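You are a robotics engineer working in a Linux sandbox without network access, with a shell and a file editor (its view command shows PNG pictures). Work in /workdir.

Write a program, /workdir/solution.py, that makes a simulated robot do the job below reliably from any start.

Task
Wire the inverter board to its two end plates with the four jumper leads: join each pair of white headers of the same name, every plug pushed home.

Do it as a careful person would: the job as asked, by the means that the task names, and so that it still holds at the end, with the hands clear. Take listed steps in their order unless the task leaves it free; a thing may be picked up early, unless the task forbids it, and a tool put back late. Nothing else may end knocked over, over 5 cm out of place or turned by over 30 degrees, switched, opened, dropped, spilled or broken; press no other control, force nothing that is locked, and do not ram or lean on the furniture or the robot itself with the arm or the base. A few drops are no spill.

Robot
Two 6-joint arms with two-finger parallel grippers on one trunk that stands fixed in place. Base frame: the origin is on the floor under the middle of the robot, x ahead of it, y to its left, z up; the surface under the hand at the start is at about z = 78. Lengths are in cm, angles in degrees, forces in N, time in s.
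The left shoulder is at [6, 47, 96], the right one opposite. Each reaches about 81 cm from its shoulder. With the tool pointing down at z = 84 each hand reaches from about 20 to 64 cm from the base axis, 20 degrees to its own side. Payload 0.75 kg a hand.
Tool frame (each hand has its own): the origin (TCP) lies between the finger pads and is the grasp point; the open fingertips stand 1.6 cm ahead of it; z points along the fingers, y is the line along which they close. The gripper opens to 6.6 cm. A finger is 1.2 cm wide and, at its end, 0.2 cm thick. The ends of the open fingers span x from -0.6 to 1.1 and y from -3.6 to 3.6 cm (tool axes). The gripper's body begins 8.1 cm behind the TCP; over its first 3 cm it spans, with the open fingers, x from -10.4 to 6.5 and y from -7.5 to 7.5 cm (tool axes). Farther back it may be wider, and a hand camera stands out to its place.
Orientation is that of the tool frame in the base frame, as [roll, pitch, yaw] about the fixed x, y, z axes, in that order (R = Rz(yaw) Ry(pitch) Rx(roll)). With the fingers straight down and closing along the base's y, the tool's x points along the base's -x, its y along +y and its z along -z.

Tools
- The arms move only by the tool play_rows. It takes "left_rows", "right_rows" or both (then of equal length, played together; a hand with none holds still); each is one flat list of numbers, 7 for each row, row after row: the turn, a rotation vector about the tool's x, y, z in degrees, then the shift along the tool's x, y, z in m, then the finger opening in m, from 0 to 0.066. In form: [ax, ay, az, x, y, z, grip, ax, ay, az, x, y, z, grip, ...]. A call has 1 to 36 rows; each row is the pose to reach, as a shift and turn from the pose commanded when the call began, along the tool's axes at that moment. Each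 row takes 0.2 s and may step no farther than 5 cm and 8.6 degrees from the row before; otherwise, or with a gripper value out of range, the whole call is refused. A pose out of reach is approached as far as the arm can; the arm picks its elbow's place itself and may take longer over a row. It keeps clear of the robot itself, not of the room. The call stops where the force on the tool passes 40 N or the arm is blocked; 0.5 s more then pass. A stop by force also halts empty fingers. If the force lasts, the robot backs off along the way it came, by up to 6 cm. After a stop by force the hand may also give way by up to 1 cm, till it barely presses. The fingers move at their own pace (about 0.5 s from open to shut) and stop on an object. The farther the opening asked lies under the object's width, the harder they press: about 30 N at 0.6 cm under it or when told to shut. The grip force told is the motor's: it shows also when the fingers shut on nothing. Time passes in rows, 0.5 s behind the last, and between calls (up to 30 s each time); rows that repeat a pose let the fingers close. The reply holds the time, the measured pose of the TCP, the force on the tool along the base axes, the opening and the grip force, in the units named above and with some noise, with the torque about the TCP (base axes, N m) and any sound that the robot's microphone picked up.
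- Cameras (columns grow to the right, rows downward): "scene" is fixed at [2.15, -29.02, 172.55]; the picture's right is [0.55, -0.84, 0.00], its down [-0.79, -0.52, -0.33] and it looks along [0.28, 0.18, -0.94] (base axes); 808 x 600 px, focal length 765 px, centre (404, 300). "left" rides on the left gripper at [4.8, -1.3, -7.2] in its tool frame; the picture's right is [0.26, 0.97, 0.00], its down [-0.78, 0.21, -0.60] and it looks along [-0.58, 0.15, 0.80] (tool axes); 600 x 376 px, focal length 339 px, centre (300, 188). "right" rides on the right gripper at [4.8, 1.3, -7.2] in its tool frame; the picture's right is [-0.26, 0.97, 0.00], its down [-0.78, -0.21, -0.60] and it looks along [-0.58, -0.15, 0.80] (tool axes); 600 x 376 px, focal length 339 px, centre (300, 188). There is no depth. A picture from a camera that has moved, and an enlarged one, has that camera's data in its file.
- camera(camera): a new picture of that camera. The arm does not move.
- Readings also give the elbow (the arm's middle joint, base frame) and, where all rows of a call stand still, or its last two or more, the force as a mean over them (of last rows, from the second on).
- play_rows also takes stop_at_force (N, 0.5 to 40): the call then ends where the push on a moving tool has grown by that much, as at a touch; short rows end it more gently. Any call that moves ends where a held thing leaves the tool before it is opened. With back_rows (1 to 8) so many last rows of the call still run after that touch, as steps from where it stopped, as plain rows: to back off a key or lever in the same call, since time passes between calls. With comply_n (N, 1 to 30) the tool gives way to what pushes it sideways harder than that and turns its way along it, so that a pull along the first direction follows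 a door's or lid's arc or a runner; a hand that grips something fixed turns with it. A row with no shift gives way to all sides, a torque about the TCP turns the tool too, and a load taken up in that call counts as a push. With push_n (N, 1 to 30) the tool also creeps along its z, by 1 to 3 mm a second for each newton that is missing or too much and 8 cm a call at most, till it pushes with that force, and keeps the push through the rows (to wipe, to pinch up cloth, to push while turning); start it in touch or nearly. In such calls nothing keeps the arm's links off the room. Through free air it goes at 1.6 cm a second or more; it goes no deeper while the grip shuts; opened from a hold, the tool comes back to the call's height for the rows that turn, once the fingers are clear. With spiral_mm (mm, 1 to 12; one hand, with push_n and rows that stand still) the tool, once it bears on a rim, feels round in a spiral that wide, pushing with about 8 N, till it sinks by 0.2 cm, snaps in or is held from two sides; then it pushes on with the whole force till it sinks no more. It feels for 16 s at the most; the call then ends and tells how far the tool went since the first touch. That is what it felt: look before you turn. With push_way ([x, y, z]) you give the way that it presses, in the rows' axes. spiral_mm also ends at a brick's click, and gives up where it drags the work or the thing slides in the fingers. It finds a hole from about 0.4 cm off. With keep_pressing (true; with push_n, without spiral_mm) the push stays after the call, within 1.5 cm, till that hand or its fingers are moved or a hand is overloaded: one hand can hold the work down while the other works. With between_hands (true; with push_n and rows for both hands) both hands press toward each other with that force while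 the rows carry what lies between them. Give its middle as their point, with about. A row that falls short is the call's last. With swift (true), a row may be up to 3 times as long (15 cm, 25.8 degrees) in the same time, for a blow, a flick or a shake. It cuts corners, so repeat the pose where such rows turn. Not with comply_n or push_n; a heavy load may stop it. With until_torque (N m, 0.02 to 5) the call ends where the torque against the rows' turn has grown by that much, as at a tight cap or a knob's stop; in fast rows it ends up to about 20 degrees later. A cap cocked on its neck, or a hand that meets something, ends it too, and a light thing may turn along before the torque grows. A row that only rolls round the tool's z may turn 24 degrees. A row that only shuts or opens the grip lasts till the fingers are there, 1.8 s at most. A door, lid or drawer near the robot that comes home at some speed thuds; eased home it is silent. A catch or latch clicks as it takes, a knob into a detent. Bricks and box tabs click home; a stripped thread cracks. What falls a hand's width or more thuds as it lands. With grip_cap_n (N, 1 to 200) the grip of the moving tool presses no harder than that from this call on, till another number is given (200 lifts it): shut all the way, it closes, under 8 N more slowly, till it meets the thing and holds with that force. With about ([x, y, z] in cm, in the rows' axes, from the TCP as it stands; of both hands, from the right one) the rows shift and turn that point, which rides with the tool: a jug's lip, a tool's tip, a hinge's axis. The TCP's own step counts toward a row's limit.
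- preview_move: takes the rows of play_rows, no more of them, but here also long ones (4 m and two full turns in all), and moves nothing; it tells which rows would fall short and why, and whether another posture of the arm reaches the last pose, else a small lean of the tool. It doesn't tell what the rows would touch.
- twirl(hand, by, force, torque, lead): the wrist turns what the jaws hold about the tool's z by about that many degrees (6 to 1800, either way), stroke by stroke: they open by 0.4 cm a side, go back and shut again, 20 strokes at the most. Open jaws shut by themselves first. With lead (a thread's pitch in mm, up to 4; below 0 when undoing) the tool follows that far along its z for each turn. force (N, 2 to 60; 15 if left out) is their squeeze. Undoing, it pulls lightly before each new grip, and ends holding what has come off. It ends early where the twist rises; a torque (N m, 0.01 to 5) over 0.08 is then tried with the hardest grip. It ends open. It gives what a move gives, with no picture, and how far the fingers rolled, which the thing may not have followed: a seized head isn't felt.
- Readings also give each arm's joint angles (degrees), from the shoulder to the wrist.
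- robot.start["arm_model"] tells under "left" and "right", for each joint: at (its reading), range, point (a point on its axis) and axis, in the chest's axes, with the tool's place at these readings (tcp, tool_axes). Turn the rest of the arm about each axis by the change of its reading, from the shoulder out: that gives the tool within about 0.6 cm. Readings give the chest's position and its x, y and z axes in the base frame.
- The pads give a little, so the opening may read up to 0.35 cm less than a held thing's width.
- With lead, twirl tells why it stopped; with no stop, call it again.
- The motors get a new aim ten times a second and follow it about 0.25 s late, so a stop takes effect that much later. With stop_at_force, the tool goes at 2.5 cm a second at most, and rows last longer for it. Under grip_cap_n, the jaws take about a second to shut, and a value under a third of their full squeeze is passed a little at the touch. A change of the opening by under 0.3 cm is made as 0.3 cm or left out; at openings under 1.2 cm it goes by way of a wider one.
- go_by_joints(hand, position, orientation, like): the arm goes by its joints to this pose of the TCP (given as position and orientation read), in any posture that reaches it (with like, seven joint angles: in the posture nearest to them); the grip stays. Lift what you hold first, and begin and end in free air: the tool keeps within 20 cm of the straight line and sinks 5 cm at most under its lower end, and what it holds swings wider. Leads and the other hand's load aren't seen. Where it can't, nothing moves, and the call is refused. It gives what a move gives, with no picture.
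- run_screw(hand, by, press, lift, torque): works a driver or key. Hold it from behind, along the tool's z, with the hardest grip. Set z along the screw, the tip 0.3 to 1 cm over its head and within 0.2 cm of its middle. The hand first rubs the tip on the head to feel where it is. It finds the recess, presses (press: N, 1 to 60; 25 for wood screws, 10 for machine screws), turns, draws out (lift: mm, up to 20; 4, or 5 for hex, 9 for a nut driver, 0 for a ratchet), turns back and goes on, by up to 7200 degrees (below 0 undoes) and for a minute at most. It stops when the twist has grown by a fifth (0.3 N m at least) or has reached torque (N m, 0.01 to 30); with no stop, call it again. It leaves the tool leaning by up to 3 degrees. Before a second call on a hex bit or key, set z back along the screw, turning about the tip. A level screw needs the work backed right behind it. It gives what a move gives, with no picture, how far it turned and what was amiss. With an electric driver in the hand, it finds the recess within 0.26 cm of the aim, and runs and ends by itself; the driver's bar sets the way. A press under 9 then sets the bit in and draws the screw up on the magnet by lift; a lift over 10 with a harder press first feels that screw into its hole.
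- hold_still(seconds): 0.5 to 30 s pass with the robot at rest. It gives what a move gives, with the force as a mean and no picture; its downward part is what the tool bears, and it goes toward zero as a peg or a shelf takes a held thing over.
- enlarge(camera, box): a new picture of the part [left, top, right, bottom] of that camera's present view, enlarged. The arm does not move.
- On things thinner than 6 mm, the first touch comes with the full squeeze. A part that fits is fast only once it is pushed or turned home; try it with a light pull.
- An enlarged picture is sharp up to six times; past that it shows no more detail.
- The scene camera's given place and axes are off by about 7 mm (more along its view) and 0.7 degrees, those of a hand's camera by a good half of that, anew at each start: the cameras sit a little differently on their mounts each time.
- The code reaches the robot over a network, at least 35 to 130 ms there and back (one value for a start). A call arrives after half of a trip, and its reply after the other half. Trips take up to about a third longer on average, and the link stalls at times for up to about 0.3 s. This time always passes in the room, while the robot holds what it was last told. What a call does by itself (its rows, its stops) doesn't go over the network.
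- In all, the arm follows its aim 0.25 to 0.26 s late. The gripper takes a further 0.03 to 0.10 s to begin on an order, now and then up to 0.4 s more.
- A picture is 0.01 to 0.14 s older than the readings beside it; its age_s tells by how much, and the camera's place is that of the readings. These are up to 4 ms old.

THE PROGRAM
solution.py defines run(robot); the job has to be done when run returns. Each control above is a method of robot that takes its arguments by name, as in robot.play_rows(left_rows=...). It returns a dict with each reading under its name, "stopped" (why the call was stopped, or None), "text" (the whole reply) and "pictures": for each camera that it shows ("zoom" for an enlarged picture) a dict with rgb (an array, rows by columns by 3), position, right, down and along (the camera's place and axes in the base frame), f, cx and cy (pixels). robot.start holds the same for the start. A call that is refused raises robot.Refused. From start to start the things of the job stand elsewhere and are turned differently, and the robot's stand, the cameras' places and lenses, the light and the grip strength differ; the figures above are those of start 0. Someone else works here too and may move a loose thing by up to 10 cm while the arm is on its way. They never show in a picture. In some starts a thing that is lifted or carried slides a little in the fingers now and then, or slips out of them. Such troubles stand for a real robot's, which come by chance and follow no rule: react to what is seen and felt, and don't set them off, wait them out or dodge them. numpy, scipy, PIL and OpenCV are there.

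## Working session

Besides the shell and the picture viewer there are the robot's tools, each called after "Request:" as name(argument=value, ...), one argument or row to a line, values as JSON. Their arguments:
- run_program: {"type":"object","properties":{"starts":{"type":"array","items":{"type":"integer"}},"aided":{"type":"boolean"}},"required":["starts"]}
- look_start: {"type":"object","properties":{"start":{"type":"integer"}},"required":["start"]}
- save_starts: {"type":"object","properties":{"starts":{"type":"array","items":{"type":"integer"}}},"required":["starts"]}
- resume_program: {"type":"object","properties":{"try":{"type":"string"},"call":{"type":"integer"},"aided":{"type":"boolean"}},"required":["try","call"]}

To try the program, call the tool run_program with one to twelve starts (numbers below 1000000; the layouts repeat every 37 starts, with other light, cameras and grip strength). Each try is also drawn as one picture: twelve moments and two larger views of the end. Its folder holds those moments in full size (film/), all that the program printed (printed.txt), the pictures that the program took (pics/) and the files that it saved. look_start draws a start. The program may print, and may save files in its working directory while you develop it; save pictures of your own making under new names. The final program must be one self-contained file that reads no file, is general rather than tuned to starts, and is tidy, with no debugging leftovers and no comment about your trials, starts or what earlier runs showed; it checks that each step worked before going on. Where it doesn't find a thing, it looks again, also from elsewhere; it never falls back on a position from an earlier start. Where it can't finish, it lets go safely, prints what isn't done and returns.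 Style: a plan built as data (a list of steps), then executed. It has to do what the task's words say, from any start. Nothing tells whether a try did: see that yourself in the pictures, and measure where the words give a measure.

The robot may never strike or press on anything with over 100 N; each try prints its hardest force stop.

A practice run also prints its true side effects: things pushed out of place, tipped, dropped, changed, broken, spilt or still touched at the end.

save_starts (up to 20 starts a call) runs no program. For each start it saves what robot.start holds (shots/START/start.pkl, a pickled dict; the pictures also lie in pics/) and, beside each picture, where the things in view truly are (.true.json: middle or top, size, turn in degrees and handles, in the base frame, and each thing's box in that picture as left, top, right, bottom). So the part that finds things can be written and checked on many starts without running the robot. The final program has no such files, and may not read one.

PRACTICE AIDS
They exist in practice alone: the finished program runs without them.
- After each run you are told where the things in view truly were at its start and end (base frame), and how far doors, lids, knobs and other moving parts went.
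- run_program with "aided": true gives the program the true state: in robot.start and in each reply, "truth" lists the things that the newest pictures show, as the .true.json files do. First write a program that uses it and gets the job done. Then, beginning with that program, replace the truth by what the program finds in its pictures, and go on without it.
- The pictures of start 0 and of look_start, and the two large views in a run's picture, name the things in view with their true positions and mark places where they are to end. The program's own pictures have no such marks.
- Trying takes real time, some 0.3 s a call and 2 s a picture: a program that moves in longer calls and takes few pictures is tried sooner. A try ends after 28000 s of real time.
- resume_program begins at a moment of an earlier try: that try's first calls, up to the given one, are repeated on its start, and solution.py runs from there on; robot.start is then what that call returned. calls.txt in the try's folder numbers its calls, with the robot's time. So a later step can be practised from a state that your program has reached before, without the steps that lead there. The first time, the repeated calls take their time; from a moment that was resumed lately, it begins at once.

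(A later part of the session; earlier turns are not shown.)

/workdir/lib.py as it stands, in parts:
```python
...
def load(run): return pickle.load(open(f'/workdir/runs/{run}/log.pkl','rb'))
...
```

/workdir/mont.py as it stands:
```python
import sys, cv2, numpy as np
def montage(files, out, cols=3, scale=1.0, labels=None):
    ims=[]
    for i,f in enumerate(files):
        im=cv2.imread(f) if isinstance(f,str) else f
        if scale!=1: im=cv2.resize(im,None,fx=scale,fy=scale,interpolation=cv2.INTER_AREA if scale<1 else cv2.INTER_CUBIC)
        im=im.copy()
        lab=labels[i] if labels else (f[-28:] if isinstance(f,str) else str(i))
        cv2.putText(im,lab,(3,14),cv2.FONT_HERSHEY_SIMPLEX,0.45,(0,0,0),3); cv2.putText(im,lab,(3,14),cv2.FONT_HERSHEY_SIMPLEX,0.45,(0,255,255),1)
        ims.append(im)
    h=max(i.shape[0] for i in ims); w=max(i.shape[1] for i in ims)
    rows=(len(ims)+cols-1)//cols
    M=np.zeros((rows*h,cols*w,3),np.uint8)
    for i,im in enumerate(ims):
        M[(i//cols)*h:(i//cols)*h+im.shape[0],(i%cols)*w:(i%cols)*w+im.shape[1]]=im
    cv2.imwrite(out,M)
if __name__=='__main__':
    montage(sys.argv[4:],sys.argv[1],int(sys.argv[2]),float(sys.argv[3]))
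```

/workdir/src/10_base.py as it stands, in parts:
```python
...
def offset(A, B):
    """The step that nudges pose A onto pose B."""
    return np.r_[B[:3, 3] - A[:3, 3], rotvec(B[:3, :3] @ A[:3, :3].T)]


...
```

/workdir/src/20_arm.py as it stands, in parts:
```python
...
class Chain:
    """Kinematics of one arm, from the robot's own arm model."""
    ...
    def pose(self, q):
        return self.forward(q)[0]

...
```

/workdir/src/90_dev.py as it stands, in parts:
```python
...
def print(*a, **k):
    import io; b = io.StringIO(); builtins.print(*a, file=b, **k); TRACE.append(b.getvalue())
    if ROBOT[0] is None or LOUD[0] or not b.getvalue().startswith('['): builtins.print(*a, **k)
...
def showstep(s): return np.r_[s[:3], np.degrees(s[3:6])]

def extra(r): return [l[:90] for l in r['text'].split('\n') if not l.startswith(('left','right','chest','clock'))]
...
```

Request:
run_program(
  starts=[0,1],
)

```text
start 0: the program ran to its end; ended at 459 s after 395 calls; force stops 0; side effects: jumper a is still touched; picture: runs/029_start0/film.png
truly, at the start (base frame, cm): jumper lead middle [28.3, 3.2, 78.2]; white jumper plug middle [27.5, 13.7, 78.4], turned -176.0 degrees; white jumper plug middle [29.1, -7.2, 78.4], turned 4.0 degrees; jumper lead middle [31.2, -34.7, 78.2]; white jumper plug middle [28.7, -24.5, 78.4], turned -167.0 degrees; white jumper plug middle [33.6, -44.9, 78.4], turned 13.0 degrees; jumper lead middle [30.4, -0.9, 78.2]; white jumper plug middle [29.8, 9.6, 78.4], turned -177.0 degrees; white jumper plug middle [31.0, -11.4, 78.4], turned 3.0 degrees; jumper lead middle [32.4, -29.9, 78.2]; white jumper plug middle [30.0, -19.7, 78.4], turned -167.0 degrees; white jumper plug middle [34.8, -40.1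, 78.4], turned 13.0 degrees; wiring chart middle [53.1, -3.5, 84.2], turned -90.0 degrees; fan plate of the leaning inverter of the left stac middle [61.4, 1.1, 79.8], turned -90.0 degrees; ink pad middle [59.0, 13.8, 78.8], turned -90.0 degrees; fan rotor of the leaning inverter of the left stac middle [62.7, 1.1, 80.4], turned to 0.0 degrees (shut 0.0, open 360.0)
truly, at the end (base frame, cm): jumper lead middle [39.3, -0.1, 85.6]; white jumper plug middle [38.8, 5.0, 80.7], turned -90.0 degrees; white jumper plug middle [38.8, -5.0, 80.7], turned -90.0 degrees; jumper lead middle [31.2, -34.7, 78.2]; white jumper plug middle [28.7, -24.5, 78.4], turned -167.0 degrees; jumper lead middle [39.1, -4.1, 85.6]; white jumper plug middle [38.8, 1.0, 80.7], turned -89.0 degrees; white jumper plug middle [38.8, -9.0, 80.7], turned -89.0 degrees; jumper lead middle [41.2, -26.0, 87.0]; white jumper plug middle [41.0, -20.3, 84.7], turned -95.0 degrees; route card middle [53.8, -23.0, 78.1], turned -87.0 degrees; terminal knob middle [58.5, -12.6, 79.1], turned -90.0 degrees; wiring chart middle [53.1, -3.5, 84.2], turned -90.0 degrees; fan plate of the flat inverter of the left stack middle [62.2, -10.2, 79.8], turned -90.0 degrees; terminal knob middle [64.7, -18.6, 79.1], turned -89.0 degrees; red battery cable middle [64.7, -14.5, 81.0]
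truly, parts that move: fan rotor of the leaning inverter of the left stac turns from 0 (shut) to 360 (open) degrees: 0 at the start, 0 to 0 on the way, 0 at the end; red rocker switch of the inverter in work turns from -11 (shut) to 11 (open) degrees: -11 at the start, -11 to -11 on the way, -11 at the end
at call 395 Traceback (most recent call last):
  File "solution.py", line 1307, in run
    body(spy)
  File "solution.py", line 1372, in run
    s.second_end(b,a,arches); arches.append((a,b))
  File "solution.py", line 1259, in second_end
    self.plug_in(slot)
  File "solution.py", line 1159, in plug_in
    raise Trouble('the plug does not enter the header')
<run_path>.Trouble: the plug does not enter the header

start 1: the program ran to its end; ended at 168 s after 154 calls; force stops 0; side effects: jumper a is still touched; picture: runs/029_start1/film.png
truly, at the start (base frame, cm): jumper lead middle [27.8, 11.8, 78.2]; white jumper plug middle [28.5, 22.3, 78.4], turned 176.0 degrees; white jumper plug middle [27.1, 1.4, 78.4], turned -4.0 degrees; jumper lead middle [26.6, -16.6, 78.2]; white jumper plug middle [26.5, -6.1, 78.4], turned -180.0 degrees; white jumper plug middle [26.6, -27.0, 78.4], turned 0.0 degrees; jumper lead middle [33.7, 13.2, 78.2]; white jumper plug middle [35.7, 23.5, 78.4], turned 169.0 degrees; white jumper plug middle [31.8, 2.9, 78.4], turned -11.0 degrees; jumper lead middle [33.5, -17.9, 78.2]; white jumper plug middle [30.4, -7.9, 78.4], turned -163.0 degrees; white jumper plug middle [36.6, -27.9, 78.4], turned 17.0 degrees; wiring chart middle [53.1, 6.5, 84.2], turned -90.0 degrees; route card middle [53.8, -13.0, 78.1], turned -87.0 degrees; terminal knob middle [57.8, 13.5, 79.1], turned -90.0 degrees;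 fan plate of the leaning inverter of the left stac middle [61.4, 11.1, 79.8], turned -90.0 degrees
truly, at the end (base frame, cm): jumper lead middle [38.7, 9.4, 84.3]; white jumper plug middle [39.0, 15.1, 82.4], turned -88.0 degrees; white jumper plug middle [35.8, 1.9, 79.0], turned -78.0 degrees; jumper lead middle [26.6, -16.6, 78.2]; white jumper plug middle [26.5, -6.1, 78.4], turned -180.0 degrees; white jumper plug middle [26.6, -27.0, 78.4], turned 0.0 degrees; jumper lead middle [33.7, 13.2, 78.2]; white jumper plug middle [35.7, 23.5, 78.4], turned 169.0 degrees; white jumper plug middle [31.8, 2.9, 78.4], turned -11.0 degrees; jumper lead middle [33.5, -17.9, 78.2]; white jumper plug middle [30.4, -7.9, 78.4], turned -163.0 degrees; white jumper plug middle [36.6, -27.9, 78.4], turned 17.0 degrees; wiring chart middle [53.1, 6.5, 84.2], turned -90.0 degrees; terminal knob middle [57.8, 13.5, 79.1], turned -90.0 degrees; ink pad middle [59.0, 23.8, 78.8], turned -90.0 degrees; fan plate of the leaning inverter of the left stac middle [61.4, 11.1, 79.8], turned -90.0 degrees
truly, parts that move: red rocker switch of the inverter in work turns from -11 (shut) to 11 (open) degrees: -11 at the start, -11 to -11 on the way, -11 at the end
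at call 154 Traceback (most recent call last):
  File "solution.py", line 1307, in run
    body(spy)
  File "solution.py", line 1371, in run
    s.first_end(a,2-n,arches)
  File "solution.py", line 1225, in first_end
    self.plug_in(slot)
  File "solution.py", line 1159, in plug_in
    raise Trouble('the plug does not enter the header')
<run_path>.Trouble: the plug does not enter the header
```

```bash
cd /workdir; sed -n '1,40p' runs/029_start1/trace.txt | cut -c1-150; echo; tail -n 62 runs/029_start0/trace.txt | head -34 | cut -c1-150
```

```text
[8] jig 0.98 [40.64 -4.14 81.39 -1.98 -0.81  2.48]
[12] face 0.98 [38.65 -3.71 80.9  -3.77  0.9   1.98]
[12] votes [0. 0.]
[16] face 0.93 [39.06 -3.72 81.18 -3.46  0.35  2.51]
[16] votes [ 0.1  -1.01]
[(0, 2), (1, 3)]
[23] jig 0.77 [40.3  -3.59 82.1  -2.09 -1.53  2.75]
[23] leads 6 [(array([-5., 16.]), 2, 0.8, 0), (array([-11.,  15.]), 2, 0.73, 0)]
[23] options [(np.float64(0.7), array([-3.17, 26.46])), (np.float64(1.28), array([-7. ,  6.1])), (np.float64(0.63), array([-10.19,  25.26])), (np.floa
[23] grasp 0.08 40 0 [ 1.76 30.64]
[25] fingers 0.97 [ 0.11  0.24  0.58  0.21 -0.17  0.14]
[26] plug 0.92 [-1.19 -0.05  1.03  0.37 -1.69 -1.95]
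[28] plug 0.94 [ 0.16  0.01  0.1   0.49 -0.07  0.21]
[34] plug 0.95 [ 0.05 -0.01  0.03  0.12  0.1  -0.03]
[34] landed [ 0.02  0.06 -0.14]
[35] grip 0.94 33.3
[36] held 0.93 [ 0.06  0.06 -0.   -0.18  0.13  0.19]
[42] held 0.83 [ 0.02 -0.    0.06 -0.02  0.06  0.25]
[43] header 0.77 [-0.66  0.58 -0.42 -0.49  0.29 -0.17]
[46] header 0.95 [ 0.47  0.23 -0.18 -2.82  1.32 -1.32]
[48] tip [-0.16  0.13  0.8 ] [-5.53  8.4   0.61] 0.96 [  5.6 -10.7  -7. ]
[50] tip [-0.23 -0.31  0.15] [-6.15 10.05  0.46] 0.95 [-6.   7.3  3. ]
[53] tip [-0.06 -0.33  0.09] [-6.4   9.48 -0.  ] 0.95 [-3.7 -2.1  5.8]
[55] mating 0.92 [ 0.03  0.    0.    0.01  2.23 -0.35]
[55] tip [-0.03 -0.29  0.06] [-6.46 10.95  0.43] 0.95 [-4.5 -3.2 11.2]
[57] tip [-0.02 -0.29  0.05] [-6.47  9.89  0.41] 0.95 [-4.8 -4.9  9.5]
[62] tip [-0.16 -0.09  1.02] [-4.74  9.42  0.64] 0.93 [ 6.  -9.6 -6.4]
[64] tip [-0.15 -0.3   0.39] [-6.28  8.93  0.68] 0.94 [ 0.5 -3.1  3.9]
[67] tip [-0.02 -0.22  0.03] [-6.54  9.7  -0.43] 0.95 [-5.6 -2.6  9.9]
[69] tip [ 0.01 -0.18  0.  ] [-6.77  9.97  0.26] 0.94 [-7.3  2.3  8.8]
[71] mating 0.91 [ 0.12  0.   -0.    0.02  8.77  0.44]
[71] tip [0.05 0.03 0.03] [-6.54 17.07 -0.44] 0.94 [-3.7 -3.9  9.5]
[76] tip [-0.11 -0.31  1.08] [-6.39  9.39  0.59] 0.85 [ 0.9 -1.9  4.3]
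[78] tip [-0.1  -0.12  0.47] [-6.05  8.23  0.42] 0.82 [ 2.3 -1.3  3.6]
[81] tip [ 0.12  0.02 -0.19] [-6.35 10.45  0.13] 0.84 [ 0.5 -5.1  2.4]
[83] mating 0.77 [ 0.01 -0.    0.    0.2  -0.03  0.16]
[83] tip [ 0.29  0.2  -0.29] [-0.19 -0.45  0.36] 0.38 [-2.4  6.1  8. ]
[88] tip [-0.09 -0.03  1.09] [-6.02  8.12  0.74] 0.93 [ 3.2 -8.7 -8.2]
[90] tip [-0.14 -0.11  0.35] [-6.1   9.23  0.02] 0.79 [-3.7  6.3  5.5]
[93] tip [ 0.11  0.02 -0.14] [-6.39  9.45  0.38] 0.8 [-4.5 -1.3  8.3]

[278] tip [ 0.03 -0.01 -0.45] [-1.92  4.79 -0.01] 0.87 [-0.5  2.6 15. ]
[278] pushed 4 False
[280] mating 0.96 [ 0.08  0.    0.02 -0.14  2.38  0.47]
[280] tip [-0.1  -0.01 -0.69] [-1.58  4.49 -0.41] 0.87 [-0.9 -0.1 11.8]
[280] pushed 9 False
[282] tip [-0.08 -0.02 -0.86] [-1.93  3.46 -0.03] 0.88 [-0.8  1.3 12.2]
[282] pushed 14 True
[290] ends [(array([ 33.8 , -16.72,  79.12]), array([ 0.05,  0.56, -0.83]), array([ 1.  , -0.04,  0.03]), 0.58)]
[291] ends [(array([ 38.05, -19.04,  77.37]), array([ 0.21,  0.96, -0.17]), array([ 0.88, -0.11,  0.46]), 0.5)]
[292] ends [(array([ 34.14, -16.77,  79.21]), array([ 0.25,  0.55, -0.8 ]), array([ 0.97, -0.14,  0.2 ]), 0.59)]
[293] ends [(array([ 35.55, -20.19,  79.51]), array([ 0.29,  0.93, -0.25]), array([ 0.32, -0.34, -0.89]), 0.38)]
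[296] ends [(array([ 36.7 , -19.2 ,  78.85]), array([ 0.35,  0.9 , -0.28]), array([ 0.82, -0.43, -0.37]), 0.44)]
[297] ends [(array([ 36.65, -19.17,  78.9 ]), array([ 0.33,  0.9 , -0.27]), array([ 0.83, -0.42, -0.37]), 0.5)]
[298] ends [(array([ 36.67, -19.2 ,  78.89]), array([ 0.34,  0.91, -0.25]), array([ 0.82, -0.41, -0.4 ]), 0.42)]
[299] ends [(array([ 36.56, -19.23,  78.99]), array([ 0.36,  0.89, -0.28]), array([ 0.81, -0.45, -0.38]), 0.49)]
[302] ends [(array([ 34.34, -17.08,  79.8 ]), array([-0.15,  0.59, -0.8 ]), array([-0.99, -0.07,  0.13]), 0.68)]
[305] ends [(array([ 33.5 , -16.46,  79.16]), array([-0.42,  0.5 , -0.76]), array([-0.91, -0.2 ,  0.37]), 0.81)]
[305] grasp 0.16 46 0 [ 2.23 38.33]
[307] plug 0.90 [-0.69 -0.61 -1.72 -0.38  0.63 -0.66]
[309] plug 0.77 [ 0.02 -0.17  0.11  0.36  0.1  -0.11]
[315] plug 0.86 [ 0.2  -0.03  0.27 -2.16  0.63 -0.42]
[315] landed [-0.25  0.17 -0.29]
[317] plug 0.82 [-0.17  0.06 -0.12  0.07 -1.07 -0.71]
[323] plug 0.85 [ 0.16  0.07  0.32 -2.66  0.35 -0.48]
[323] landed [-0.18  0.22 -0.32]
[325] plug 0.78 [-0.14  0.05 -0.16  0.11 -1.19 -0.53]
[331] plug 0.83 [ 0.16 -0.01  0.27 -1.12  0.7   0.5 ]
[331] landed [-0.14  0.1  -0.49]
[332] grip 0.95 29.9
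[333] held 0.80 [ 0.03  0.07 -0.12  0.2  -0.44 -0.33]
[335] held 0.86 [ 0.01  0.    0.01 -0.16  0.34 -0.02]
[336] header 0.85 [ 0.35  0.52  0.38 -0.62  0.56  0.26]
[339] header 0.95 [ 0.08 -0.09  0.03  0.02  0.14  0.11]
[341] tip [0.13 0.31 0.69] [ 3.89 10.7  -1.16] 0.96 [ 6.2  7.6 -5.7]
```

```bash
cd /workdir; tail -n 29 runs/029_start0/trace.txt | head -20 | cut -c1-120; cd runs/029_start1; python3 ../../mont.py ../../tmp/a.png 3 1 dbg_043_header.jpg dbg_046_header.jpg dbg_057_mating.jpg dbg_083_mating.jpg ../029_start0/dbg_339_header.jpg $(ls ../029_start0/dbg_3[45]*mating.jpg | sed -n 4p)
```

```text
[341] tip [0.13 0.31 0.69] [ 3.89 10.7  -1.16] 0.96 [ 6.2  7.6 -5.7]
[343] tip [0.38 0.45 0.69] [ 4.8  11.38 -1.5 ] 0.94 [ 6.5  8.6 -2.9]
[348] tip [0.51 0.25 1.05] [ 4.8  11.5  -1.49] 0.95 [ 7.9  9.9 -4.4]
[350] tip [0.59 0.26 0.68] [ 4.52 10.09 -1.76] 0.95 [3.5 4.2 1.2]
[355] tip [0.51 0.36 0.98] [ 4.55 12.61 -1.58] 0.95 [ 8.6  8.4 -4.4]
[357] mating 0.93 [-0.   -0.    0.02  0.37 -2.99 -0.01]
[357] tip [0.56 0.4  0.54] [ 4.5   8.43 -1.68] 0.96 [ 6.9  7.1 -2.8]
[362] tip [0.49 0.36 0.98] [ 4.76 11.31 -1.86] 0.95 [ 7.8  9.  -4.2]
[364] tip [0.54 0.37 0.59] [ 4.82 11.45 -1.68] 0.93 [ 8.1  8.4 -3.4]
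[369] tip [0.5  0.26 1.2 ] [ 4.87 11.58 -1.77] 0.94 [ 7.5  8.5 -5.1]
[371] tip [0.42 0.4  0.73] [ 4.6  11.53 -1.35] 0.93 [5.5 5.5 0.1]
[376] tip [0.56 0.29 0.94] [ 4.73 11.59 -1.85] 0.94 [ 8.7  8.9 -4.5]
[378] tip [0.39 0.4  0.51] [ 4.9  11.29 -1.79] 0.95 [ 7.9  7.9 -3.4]
[383] mating 0.92 [-0.02 -0.01  0.1   0.7  -0.03  0.04]
[383] tip [0.41 0.42 1.07] [ 3.93 11.52 -1.58] 0.94 [ 8.1  8.9 -4.5]
[385] tip [0.45 0.45 0.73] [ 4.67 11.5  -1.49] 0.95 [ 6.   7.6 -2.7]
[390] tip [0.55 0.38 1.15] [ 4.8  11.53 -1.62] 0.95 [ 8.1  9.4 -4. ]
[392] tip [0.45 0.44 0.81] [ 4.84 11.25 -1.53] 0.95 [4.7 4.4 1.1]
at call 395 Traceback (most recent call last):
  File "solution.py", line 1307, in run
```

View /workdir/tmp/a.png

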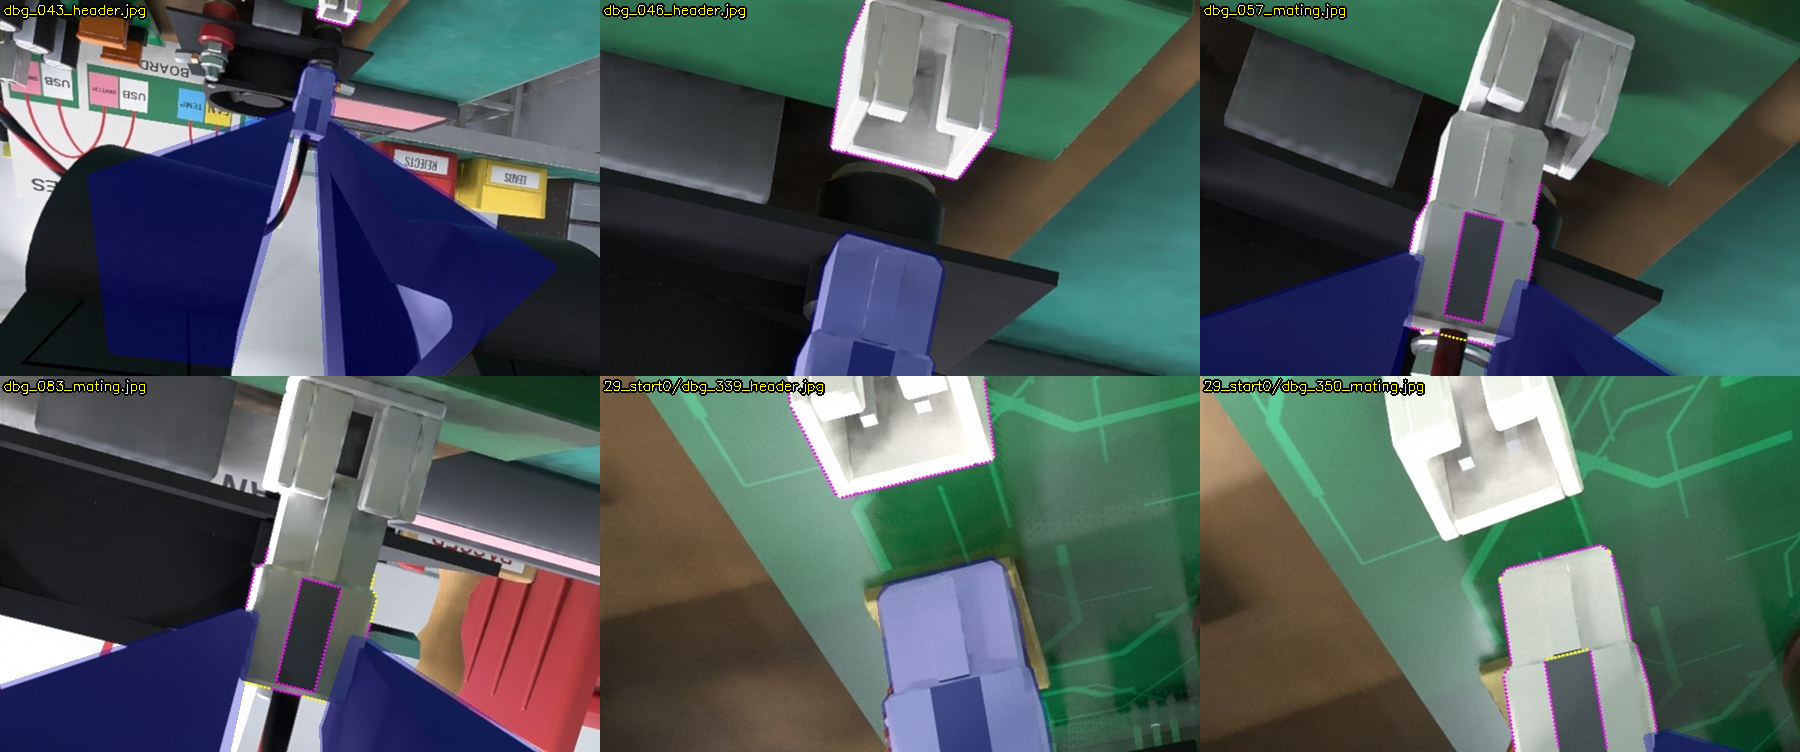

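```bash
cd /workdir; cat > t4.py <<'EOF'
from lib import *
run,side,a,b=sys.argv[1],sys.argv[2],int(sys.argv[3]),int(sys.argv[4])
log=load(run); st={r[0]:r[1] for t,r in log if t=='state'}
class Rb: pass
rb=Rb(); rb.start=log[0][1]; ch=Chain(rb.start,side)
for t,r in log[1:]:
    if isinstance(r,dict) and r.get('name')=='play_rows' and a<=r['call']<=b and side+'_rows' in r['args'] and r['call'] in st:
        h=st[r['call']][side=='right'][1]
        print(r['call'],h['pose'][:3,3],'miss',showstep(offset(ch.pose(h['aim']),h['pose'])),'q',np.round(np.degrees(h['q'])),'F',h['force'],r['stopped'] or '',*extra(r))
EOF
python3 t4.py 029_start0 right 283 352 | cut -c1-200; python3 - <<'EOF'
import json,glob
for i in range(0,40,3):
    print(i,[(round(json.load(open(f))['f'])) for f in sorted(glob.glob(f'/workdir/shots/{i}/pics/*left.json')+glob.glob(f'/workdir/shots/{i}/pics/*right.json'))],end='; ')
EOF
```

```text
283 [ 37.17 -30.96  81.91] miss [ 0.06  0.09  0.12 -1.8   3.62 -0.36] q [  50.   25.  150. -128.   60.  170.] F [ -3.9  -2.6 -13.8] 
284 [ 37.2  -30.86  81.97] miss [ 0.03  0.1   0.06 -1.59  3.33 -0.59] q [  50.   22.  149. -124.   54.  164.] F [ -2.4  -1.6 -15.1] 
285 [ 37.18 -30.87  81.94] miss [ 0.01  0.09  0.03 -1.51  3.46 -0.81] q [  50.   22.  149. -124.   54.  164.] F [ 0.2  0.3 -3.3] 
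286 [ 35.67 -30.37  83.89] miss [ 0.77  0.52  0.43 -1.31  2.34 -1.  ] q [  54.   15.  149. -113.   50.  154.] F [ 4.8  6.6 -9.5] 
287 [ 34.34 -29.82  86.02] miss [ 0.87  0.57  0.5  -1.44  2.17 -0.65] q [  57.    8.  149. -101.   48.  142.] F [ 3.7  5.9 -7.2] 
288 [ 27.21 -21.67  86.84] miss [ 0.78  0.21  1.02 -1.72  1.94 -0.66] q [ 63.  -3. 144. -64.  24.  94.] F [-5.1 -6.4  1.6] 
294 [ 26.08 -20.85  91.03] miss [ 0.83  0.27  0.68 -1.41  2.17 -0.69] q [ 62.  -5. 129. -22.  46.  61.] F [-4.3 -8.7 -2. ] 
300 [ 26.36 -25.77  91.28] miss [ 0.96  0.74  1.11 -1.07  1.74 -0.73] q [ 47. -20. 145.  -2.  26.   4.] F [-0.2  1.4  4.1] 
303 [ 22.35 -18.76  88.55] miss [ 1.02  0.56  1.12 -1.05  2.14 -0.88] q [ 83.   4. 131. -51.  54. 118.] F [ 0.6 -2.1  2.8] 
306 [ 33.29 -19.57  83.97] miss [ 0.37  0.27  0.45 -1.41  2.76 -0.81] q [ 40.   8. 135.  66.  10. -14.] F [-6.3 -6.3  2.8] 
308 [ 35.42 -19.53  82.65] miss [ 0.65  0.51  0.64 -1.17  2.33 -0.74] q [ 37.  13. 132.  77.  13. -28.] F [-2.3 -2.2  3.2] 
310 [ 36.08 -18.72  81.08] miss [ 0.9   0.34  0.91 -0.71  1.93 -1.13] q [ 37.  17. 130.  88.  12. -40.] F [1.4 0.  3.1] 
311 [ 35.64 -19.3   82.13] miss [ 0.63  0.27  0.1  -1.61  2.73 -0.55] q [ 37.  14. 132.  82.  13. -34.] F [ 8.9  5.9 -6.3] 
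312 [ 35.55 -18.77  80.86] miss [ 0.92  0.48  0.96 -0.98  1.79 -0.79] q [ 38.  17. 132. 105.  13. -57.] F [ 1.5 -0.6  0.5] 
313 [ 35.23 -19.62  81.77] miss [ 0.14  0.02 -0.28 -2.13  3.51 -1.04] q [ 37.  14. 132.  82.  13. -33.] F [ 0.  -0.6 -4.5] 
314 [ 35.58 -18.89  80.76] miss [ 0.97  0.49  0.94 -0.75  1.83 -1.19] q [ 38.  17. 133. 112.  13. -64.] F [1.7 1.1 4. ] 
316 [ 35.25 -19.71  82.53] miss [ 0.72  0.38  0.09 -1.55  2.74 -0.98] q [ 36.  13. 133.  89.  15. -39.] F [ 5.9  6.6 -6.8] 
318 [ 35.98 -18.58  81.1 ] miss [ 0.92  0.38  1.02 -0.75  1.94 -1.05] q [ 37.  17. 132. 103.  14. -54.] F [1.3 0.  2.7] 
319 [ 35.68 -19.14  82.14] miss [ 0.76  0.41  0.23 -1.68  2.7  -0.82] q [ 36.  15. 133.  97.  14. -48.] F [ 9.1  5.8 -5.8] 
320 [ 35.56 -18.96  80.72] miss [ 1.02  0.31  1.03 -0.75  1.41 -1.  ] q [ 37.  18. 134. 120.  16. -72.] F [2.2 2.4 4.6] 
321 [ 35.02 -19.47  81.61] miss [ 0.06  0.16 -0.28 -2.04  3.28 -0.65] q [ 37.  15. 134.  99.  14. -50.] F [-0.6 -0.7 -5.6] 
322 [ 35.44 -18.74  80.71] miss [ 1.01  0.51  1.09 -0.91  1.23 -0.85] q [ 37.  18. 134. 122.  16. -75.] F [-2.1 -2.2  9.4] 
324 [ 35.19 -19.64  82.38] miss [ 0.76  0.35  0.12 -1.66  2.53 -0.81] q [ 35.  14. 135. 105.  17. -55.] F [ 7.7  6.7 -7.5] 
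326 [ 35.88 -18.38  80.79] miss [ 0.95  0.46  0.79 -0.9   1.74 -1.07] q [ 37.  18. 133. 119.  17. -69.] F [1.1 0.1 5.8] 
327 [ 35.65 -19.23  81.75] miss [ 0.76  0.32 -0.04 -1.78  2.86 -0.77] q [ 36.  16. 134. 113.  17. -63.] F [ 7.9  6.1 -7.3] 
328 [ 35.4  -18.84  80.69] miss [ 0.97  0.37  0.94 -1.    1.67 -0.95] q [ 37.  18. 135. 127.  19. -79.] F [0.1 2.2 6.3] 
329 [ 35.02 -19.39  81.49] miss [ 0.13  0.17 -0.3  -2.08  3.33 -0.45] q [ 36.  16. 135. 113.  17. -64.] F [ 1.6 -0.6 -7.1] 
330 [ 35.39 -18.88  80.7 ] miss [ 1.03  0.31  1.06 -1.07  1.41 -0.9 ] q [ 37.  18. 136. 130.  20. -82.] F [-0.9 -1.7  9.8] 
332 [ 35.35 -18.89  80.59] miss [ 0.99  0.3   0.95 -0.91  1.68 -1.17] q [ 37.  18. 136. 131.  20. -82.] F [-0.6  0.9  3.1] 
334 [ 36.09 -21.03  86.09] miss [ 0.89  0.32  0.04 -1.91  2.72 -1.19] q [ 58.  12. 128. -68.  39. 111.] F [ 5.9  9.4 -4.7] 
337 [ 38.29 -20.35  84.9 ] miss [ 0.48  0.13  0.35 -1.87  2.3  -1.  ] q [ 55.  17. 124. -69.  37. 109.] F [-6.3 -6.1  3.3] 
340 [ 38.66 -20.47  84.74] miss [ 0.59  0.41 -0.13 -2.1   2.6  -0.5 ] q [ 49.  15. 122. -51.  29.  91.] F [ 6.2  7.6 -5.7] 
342 [ 38.94 -20.39  84.75] miss [ 0.73  0.39  0.12 -1.75  2.65 -0.89] q [ 49.  15. 122. -48.  28.  89.] F [ 6.5  8.6 -2.9] 
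344 [ 39.4  -20.15  85.02] miss [ 0.46  0.24  0.27 -1.25  2.23 -0.45] q [ 48.  16. 118. -41.  31.  81.] F [-7.8 -7.3  0.9] 
345 [ 39.91 -19.92  85.28] miss [ 0.51  0.23  0.26 -1.55  2.13 -0.44] q [ 47.  17. 115. -36.  35.  75.] F [-7.2 -8.2  0.7] 
346 [ 40.67 -19.64  86.74] miss [ 0.57  0.09 -0.14 -1.66  2.56 -0.77] q [ 47.  17. 110. -30.  40.  69.] F [-5.4 -6.  -1.4] 
347 [ 39.09 -20.59  85.1 ] miss [ 0.85  0.18 -0.17 -1.8   2.74 -0.97] q [ 48.  14. 121. -47.  28.  88.] F [ 7.9  9.9 -4.4] 
349 [ 39.13 -20.58  84.73] miss [ 1.05  0.19  0.42 -1.54  2.2  -1.31] q [ 48.  15. 122. -49.  28.  89.] F [3.5 4.2 1.2] 
351 [ 39.79 -20.5   84.94] miss [ 0.66  0.08  0.21 -1.41  2.44 -0.55] q [ 47.  16. 118. -41.  31.  81.] F [-6.5 -8.   1.3] 
352 [ 40.47 -20.3   85.12] miss [ 0.68  0.2   0.18 -1.36  2.33 -0.65] q [ 46.  17. 114. -35.  35.  74.] F [-7.7 -7.8  0.4] 
0 [339, 339]; 3 [339, 339]; 6 [339, 339]; 9 [339, 339]; 12 [339, 339]; 15 [339, 339]; 18 [339, 339]; 21 [339, 339]; 24 [339, 339]; 27 [339, 339]; 30 [339, 339]; 33 [339, 339]; 36 [339, 339]; 39 [339, 339]; 
```

```bash
cd /workdir; python3 t4.py 029_start0 right 215 283 | cut -c1-220 | tail -32; python3 - <<'EOF'
from lib import *
log=load('029_start0'); print(log[0][1]['arm_model']['right']['range'])
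EOF
```

```text
225 [ 41.21 -29.85 103.94] miss [ 0.24  0.16 -0.58 -0.5   0.69  0.1 ] q [ 28.   8.  84.  -4.  90. -62.] F [ 9.   4.7 -1.2] 
231 [ 31.59 -25.35  90.93] miss [ 0.12  0.15  0.29  0.24 -0.33  0.14] q [ 51.  -5. 130. -28.  43.  70.] F [-0.8  0.   3.7] 
235 [ 33.15 -26.12  91.65] miss [-0.19 -0.15 -0.08 -0.29 -0.26 -0.01] q [ 41.  -5. 126.  -8.  45.  26.] F [-7.1 -5.6 -2.5] 
239 [ 27.47 -48.77 103.61] miss [-0.24 -0.04 -0.33  0.29 -0.13 -0.13] q [ -0. -27. 121.  -5.  87. -90.] F [-6.6  0.3 -6.7] 
247 [ 33.38 -35.26  83.04] miss [-0.28 -0.26  0.41 -0.45  0.12 -0.21] q [ 45.  20. 122. -38.  66. -35.] F [-6.5 -6.1  3.4] 
250 [ 34.01 -36.67  80.58] miss [ 0.36  0.28  0.31  0.22 -0.65  0.05] q [ 42.  23. 124. -40.  61. -35.] F [1.7 2.3 3.7] 
252 [ 34.38 -37.78  79.16] miss [ 0.45  0.48  0.42  0.15 -0.43  0.39] q [ 40.  25. 125. -42.  58. -34.] F [1.1 6.7 7.3] 
253 [ 34.01 -37.46  80.05] miss [-0.09 -0.48 -0.45 -0.89  0.59 -0.19] q [ 41.  24. 125. -41.  60. -35.] F [-1.5 -1.7 -7.3] 
254 [ 34.28 -37.94  79.18] miss [ 0.49  0.42  0.43  0.36 -0.8   0.4 ] q [ 40.  25. 126. -42.  57. -33.] F [0.9 4.1 8. ] 
256 [ 34.1  -38.06  79.16] miss [ 0.31  0.3   0.41  0.04 -0.4   0.32] q [ 40.  25. 126. -42.  57. -34.] F [-3.7  1.5 11.8] 
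258 [ 34.22 -38.11  80.98] miss [ 0.11 -0.07 -0.53 -0.2   0.24  0.28] q [ 40.  22. 126. -41.  60. -36.] F [ 5.   4.3 -8.4] 
259 [ 31.14 -30.29  95.06] miss [-0.1  -0.36 -0.01 -0.65  0.16 -0.04] q [ 66.  -9. 140. -65.  63.  91.] F [-2.7 -8.3 -0.7] 
261 [ 31.36 -30.75  87.97] miss [ 0.31  0.03  0.28  0.27 -0.68 -0.05] q [ 62.  -0. 149. -81.  49. 119.] F [-0.2  2.1  3.7] 
262 [ 36.28 -31.05  85.46] miss [-0.02 -0.39  0.1  -0.48 -0.07 -0.01] q [  46.    5.  149. -112.   35.  147.] F [-5.9 -5.   2.6] 
265 [ 37.18 -31.02  84.05] miss [-0.1  -0.11 -0.07 -0.07  0.27 -0.03] q [  44.    9.  148. -118.   35.  152.] F [-5.6 -3.7  3.9] 
268 [ 37.47 -31.04  84.01] miss [-0.28 -0.23 -0.5  -0.93  0.65  0.1 ] q [  38.    5.  145. -108.   20.  141.] F [-1.7  0.  -8.1] 
270 [ 37.46 -31.06  83.47] miss [-0.04 -0.15  0.15 -0.07 -0.35  0.01] q [  37.    6.  145. -110.   20.  143.] F [-4.7 -3.8  2.6] 
272 [ 37.61 -31.07  83.2 ] miss [ 0.52  0.12  0.55  0.45 -0.63 -0.15] q [  38.    7.  145. -113.   21.  146.] F [2.3 0.6 6.2] 
273 [ 37.7  -31.13  83.08] miss [ 0.02  0.75  0.62  0.68 -0.8   1.  ] q [  37.    8.  145. -116.   21.  149.] F [-5.6  1.8  8.2] 
275 [ 37.39 -31.01  82.71] miss [ 0.48  0.39  0.42  0.79 -0.53  0.23] q [  45.   15.  149. -125.   43.  162.] F [6.1 5.7 2.6] 
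277 [ 37.23 -31.    82.27] miss [ 0.64  0.34  0.91  0.53 -1.54 -0.1 ] q [  49.   24.  150. -129.   59.  172.] F [-0.5  2.6 15. ] 
279 [ 37.12 -31.06  82.01] miss [ 0.73  0.5   1.29 -0.45  0.18 -0.2 ] q [  50.   27.  151. -130.   64.  175.] F [-0.9 -0.1 11.8] 
281 [ 37.11 -31.05  81.79] miss [ 0.81  0.67  1.5  -0.33  0.83 -0.35] q [  50.   28.  151. -131.   66.  176.] F [-0.8  1.3 12.2]  heard: snap
283 [ 37.17 -30.96  81.91] miss [ 0.06  0.09  0.12 -1.8   3.62 -0.36] q [  50.   25.  150. -128.   60.  170.] F [ -3.9  -2.6 -13.8] 
[[-175.0, 175.0], [-104.0, 70.0], [0.0, 0.0], [2.0, 178.0], [-175.0, 175.0], [-105.0, 126.0], [-175.0, 175.0]]
```

```bash
cd /workdir; awk -F'[][]' '$2>=246 && $2<=283' runs/029_start0/trace.txt | cut -c1-130; cd runs/029_start0; python3 ../../mont.py ../../tmp/a.png 3 1 dbg_257_held.jpg dbg_269* dbg_274* dbg_276* dbg_278* dbg_282*
```

```text
[246] jig 0.98 [ 37.43 -12.86  81.56  -0.07  -1.     2.26]
[246] leads 4 [(array([ -8., -22.]), 2, 0.81, 0), (array([ -6., -17.]), 2, 0.8, 0)]
[246] options [(np.float64(0.48), array([ -5.27, -31.94])), (np.float64(1.12), array([-10.09, -11.75])), (np.float64(1.09), array(
[246] grasp 0.08 40 0 [ 1.69 15.69]
[248] fingers 0.94 [ 0.43  0.41 -0.73 -0.1  -0.21  0.13]
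[249] plug 0.92 [ 0.48  0.42 -0.18 -0.16 -1.5  -0.73]
[251] plug 0.94 [ 0.02  0.02  0.09 -0.02  0.03  0.04]
[255] plug 0.93 [ 0.01  0.03  0.01 -0.02  0.17 -0.05]
[255] landed [ 0.01 -0.11  0.04]
[256] grip 0.95 30.6
[257] held 0.92 [ 0.01 -0.12 -0.    0.24 -0.04  0.63]
[263] held 0.89 [-0.   -0.   -0.    0.23 -0.17 -0.26]
[264] header 0.80 [-1.14 -0.22  0.14 -0.73  0.    0.5 ]
[267] header 0.97 [ 0.09 -0.04 -0.04 -0.32  0.53 -0.61]
[269] tip [-0.15  0.01  0.63] [ 5.64  8.68 -0.39] 0.96 [-1.7  0.  -8.1]
[271] tip [-0.21 -0.02  0.08] [ 5.84  9.95 -0.58] 0.94 [-4.7 -3.8  2.6]
[274] mating 0.92 [ 0.08  0.   -0.02 -0.27  4.06  0.5 ]
[274] tip [-0.06  0.01 -0.2 ] [ 6.24 13.02 -0.65] 0.94 [-5.6  1.8  8.2]
[276] mating 0.93 [ 0.14  0.01 -0.05 -0.81  9.18 -0.31]
[276] tip [-0.09  0.   -0.26] [0.86 9.47 0.23] 0.91 [6.1 5.7 2.6]
[278] mating 0.92 [ 0.05 -0.02 -0.05  1.56  5.28  0.27]
[278] tip [ 0.03 -0.01 -0.45] [-1.92  4.79 -0.01] 0.87 [-0.5  2.6 15. ]
[278] pushed 4 False
[280] mating 0.96 [ 0.08  0.    0.02 -0.14  2.38  0.47]
[280] tip [-0.1  -0.01 -0.69] [-1.58  4.49 -0.41] 0.87 [-0.9 -0.1 11.8]
[280] pushed 9 False
[282] tip [-0.08 -0.02 -0.86] [-1.93  3.46 -0.03] 0.88 [-0.8  1.3 12.2]
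[282] pushed 14 True
```

View /workdir/tmp/a.png

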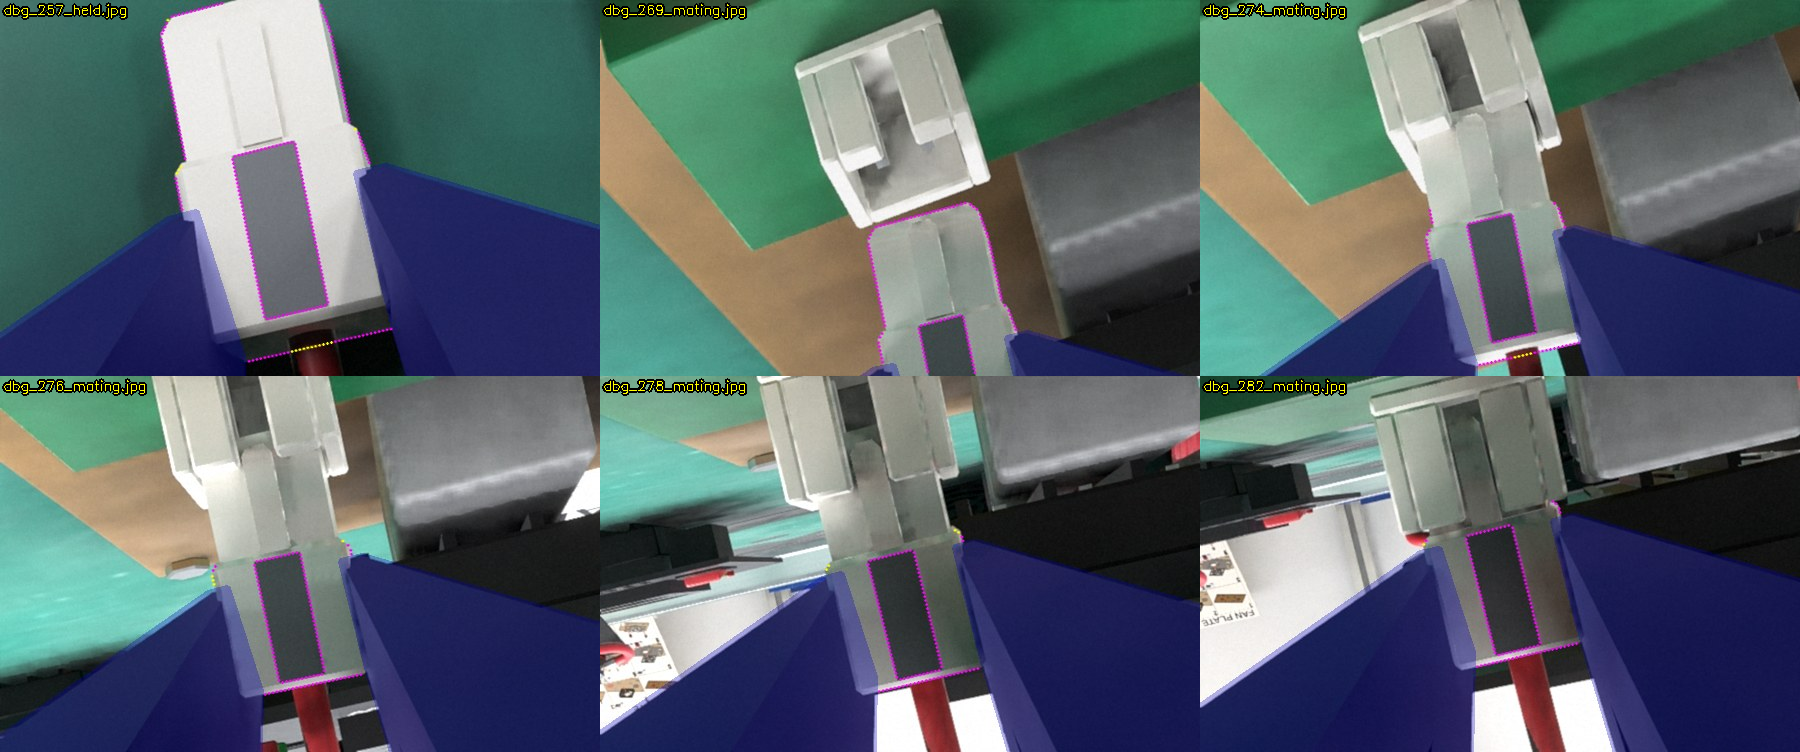

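```bash
cd /workdir/runs/029_start0; python3 ../../mont.py ../../tmp/a.png 3 1 dbg_290* dbg_296* dbg_302* dbg_305_e* dbg_309* dbg_331*; grep -h ends trace.txt | head -4 | cut -c1-150
```

```text
[69] ends [(array([36.67, -8.44, 78.66]), array([-0.64, -0.5 , -0.58]), array([ 0.3 ,  0.53, -0.79]), 0.75)]
[70] ends [(array([36.72, -7.98, 79.16]), array([-0.01, -0.61, -0.79]), array([ 0.97,  0.19, -0.16]), 0.4)]
[71] ends [(array([37.5 , -9.82, 78.46]), array([ 0.25, -0.92, -0.3 ]), array([-0.48, -0.39,  0.79]), 0.22)]
[72] ends [(array([38.93, -8.54, 80.14]), array([ 0.43, -0.87, -0.25]), array([-0.32, -0.41,  0.85]), 0.26)]
```

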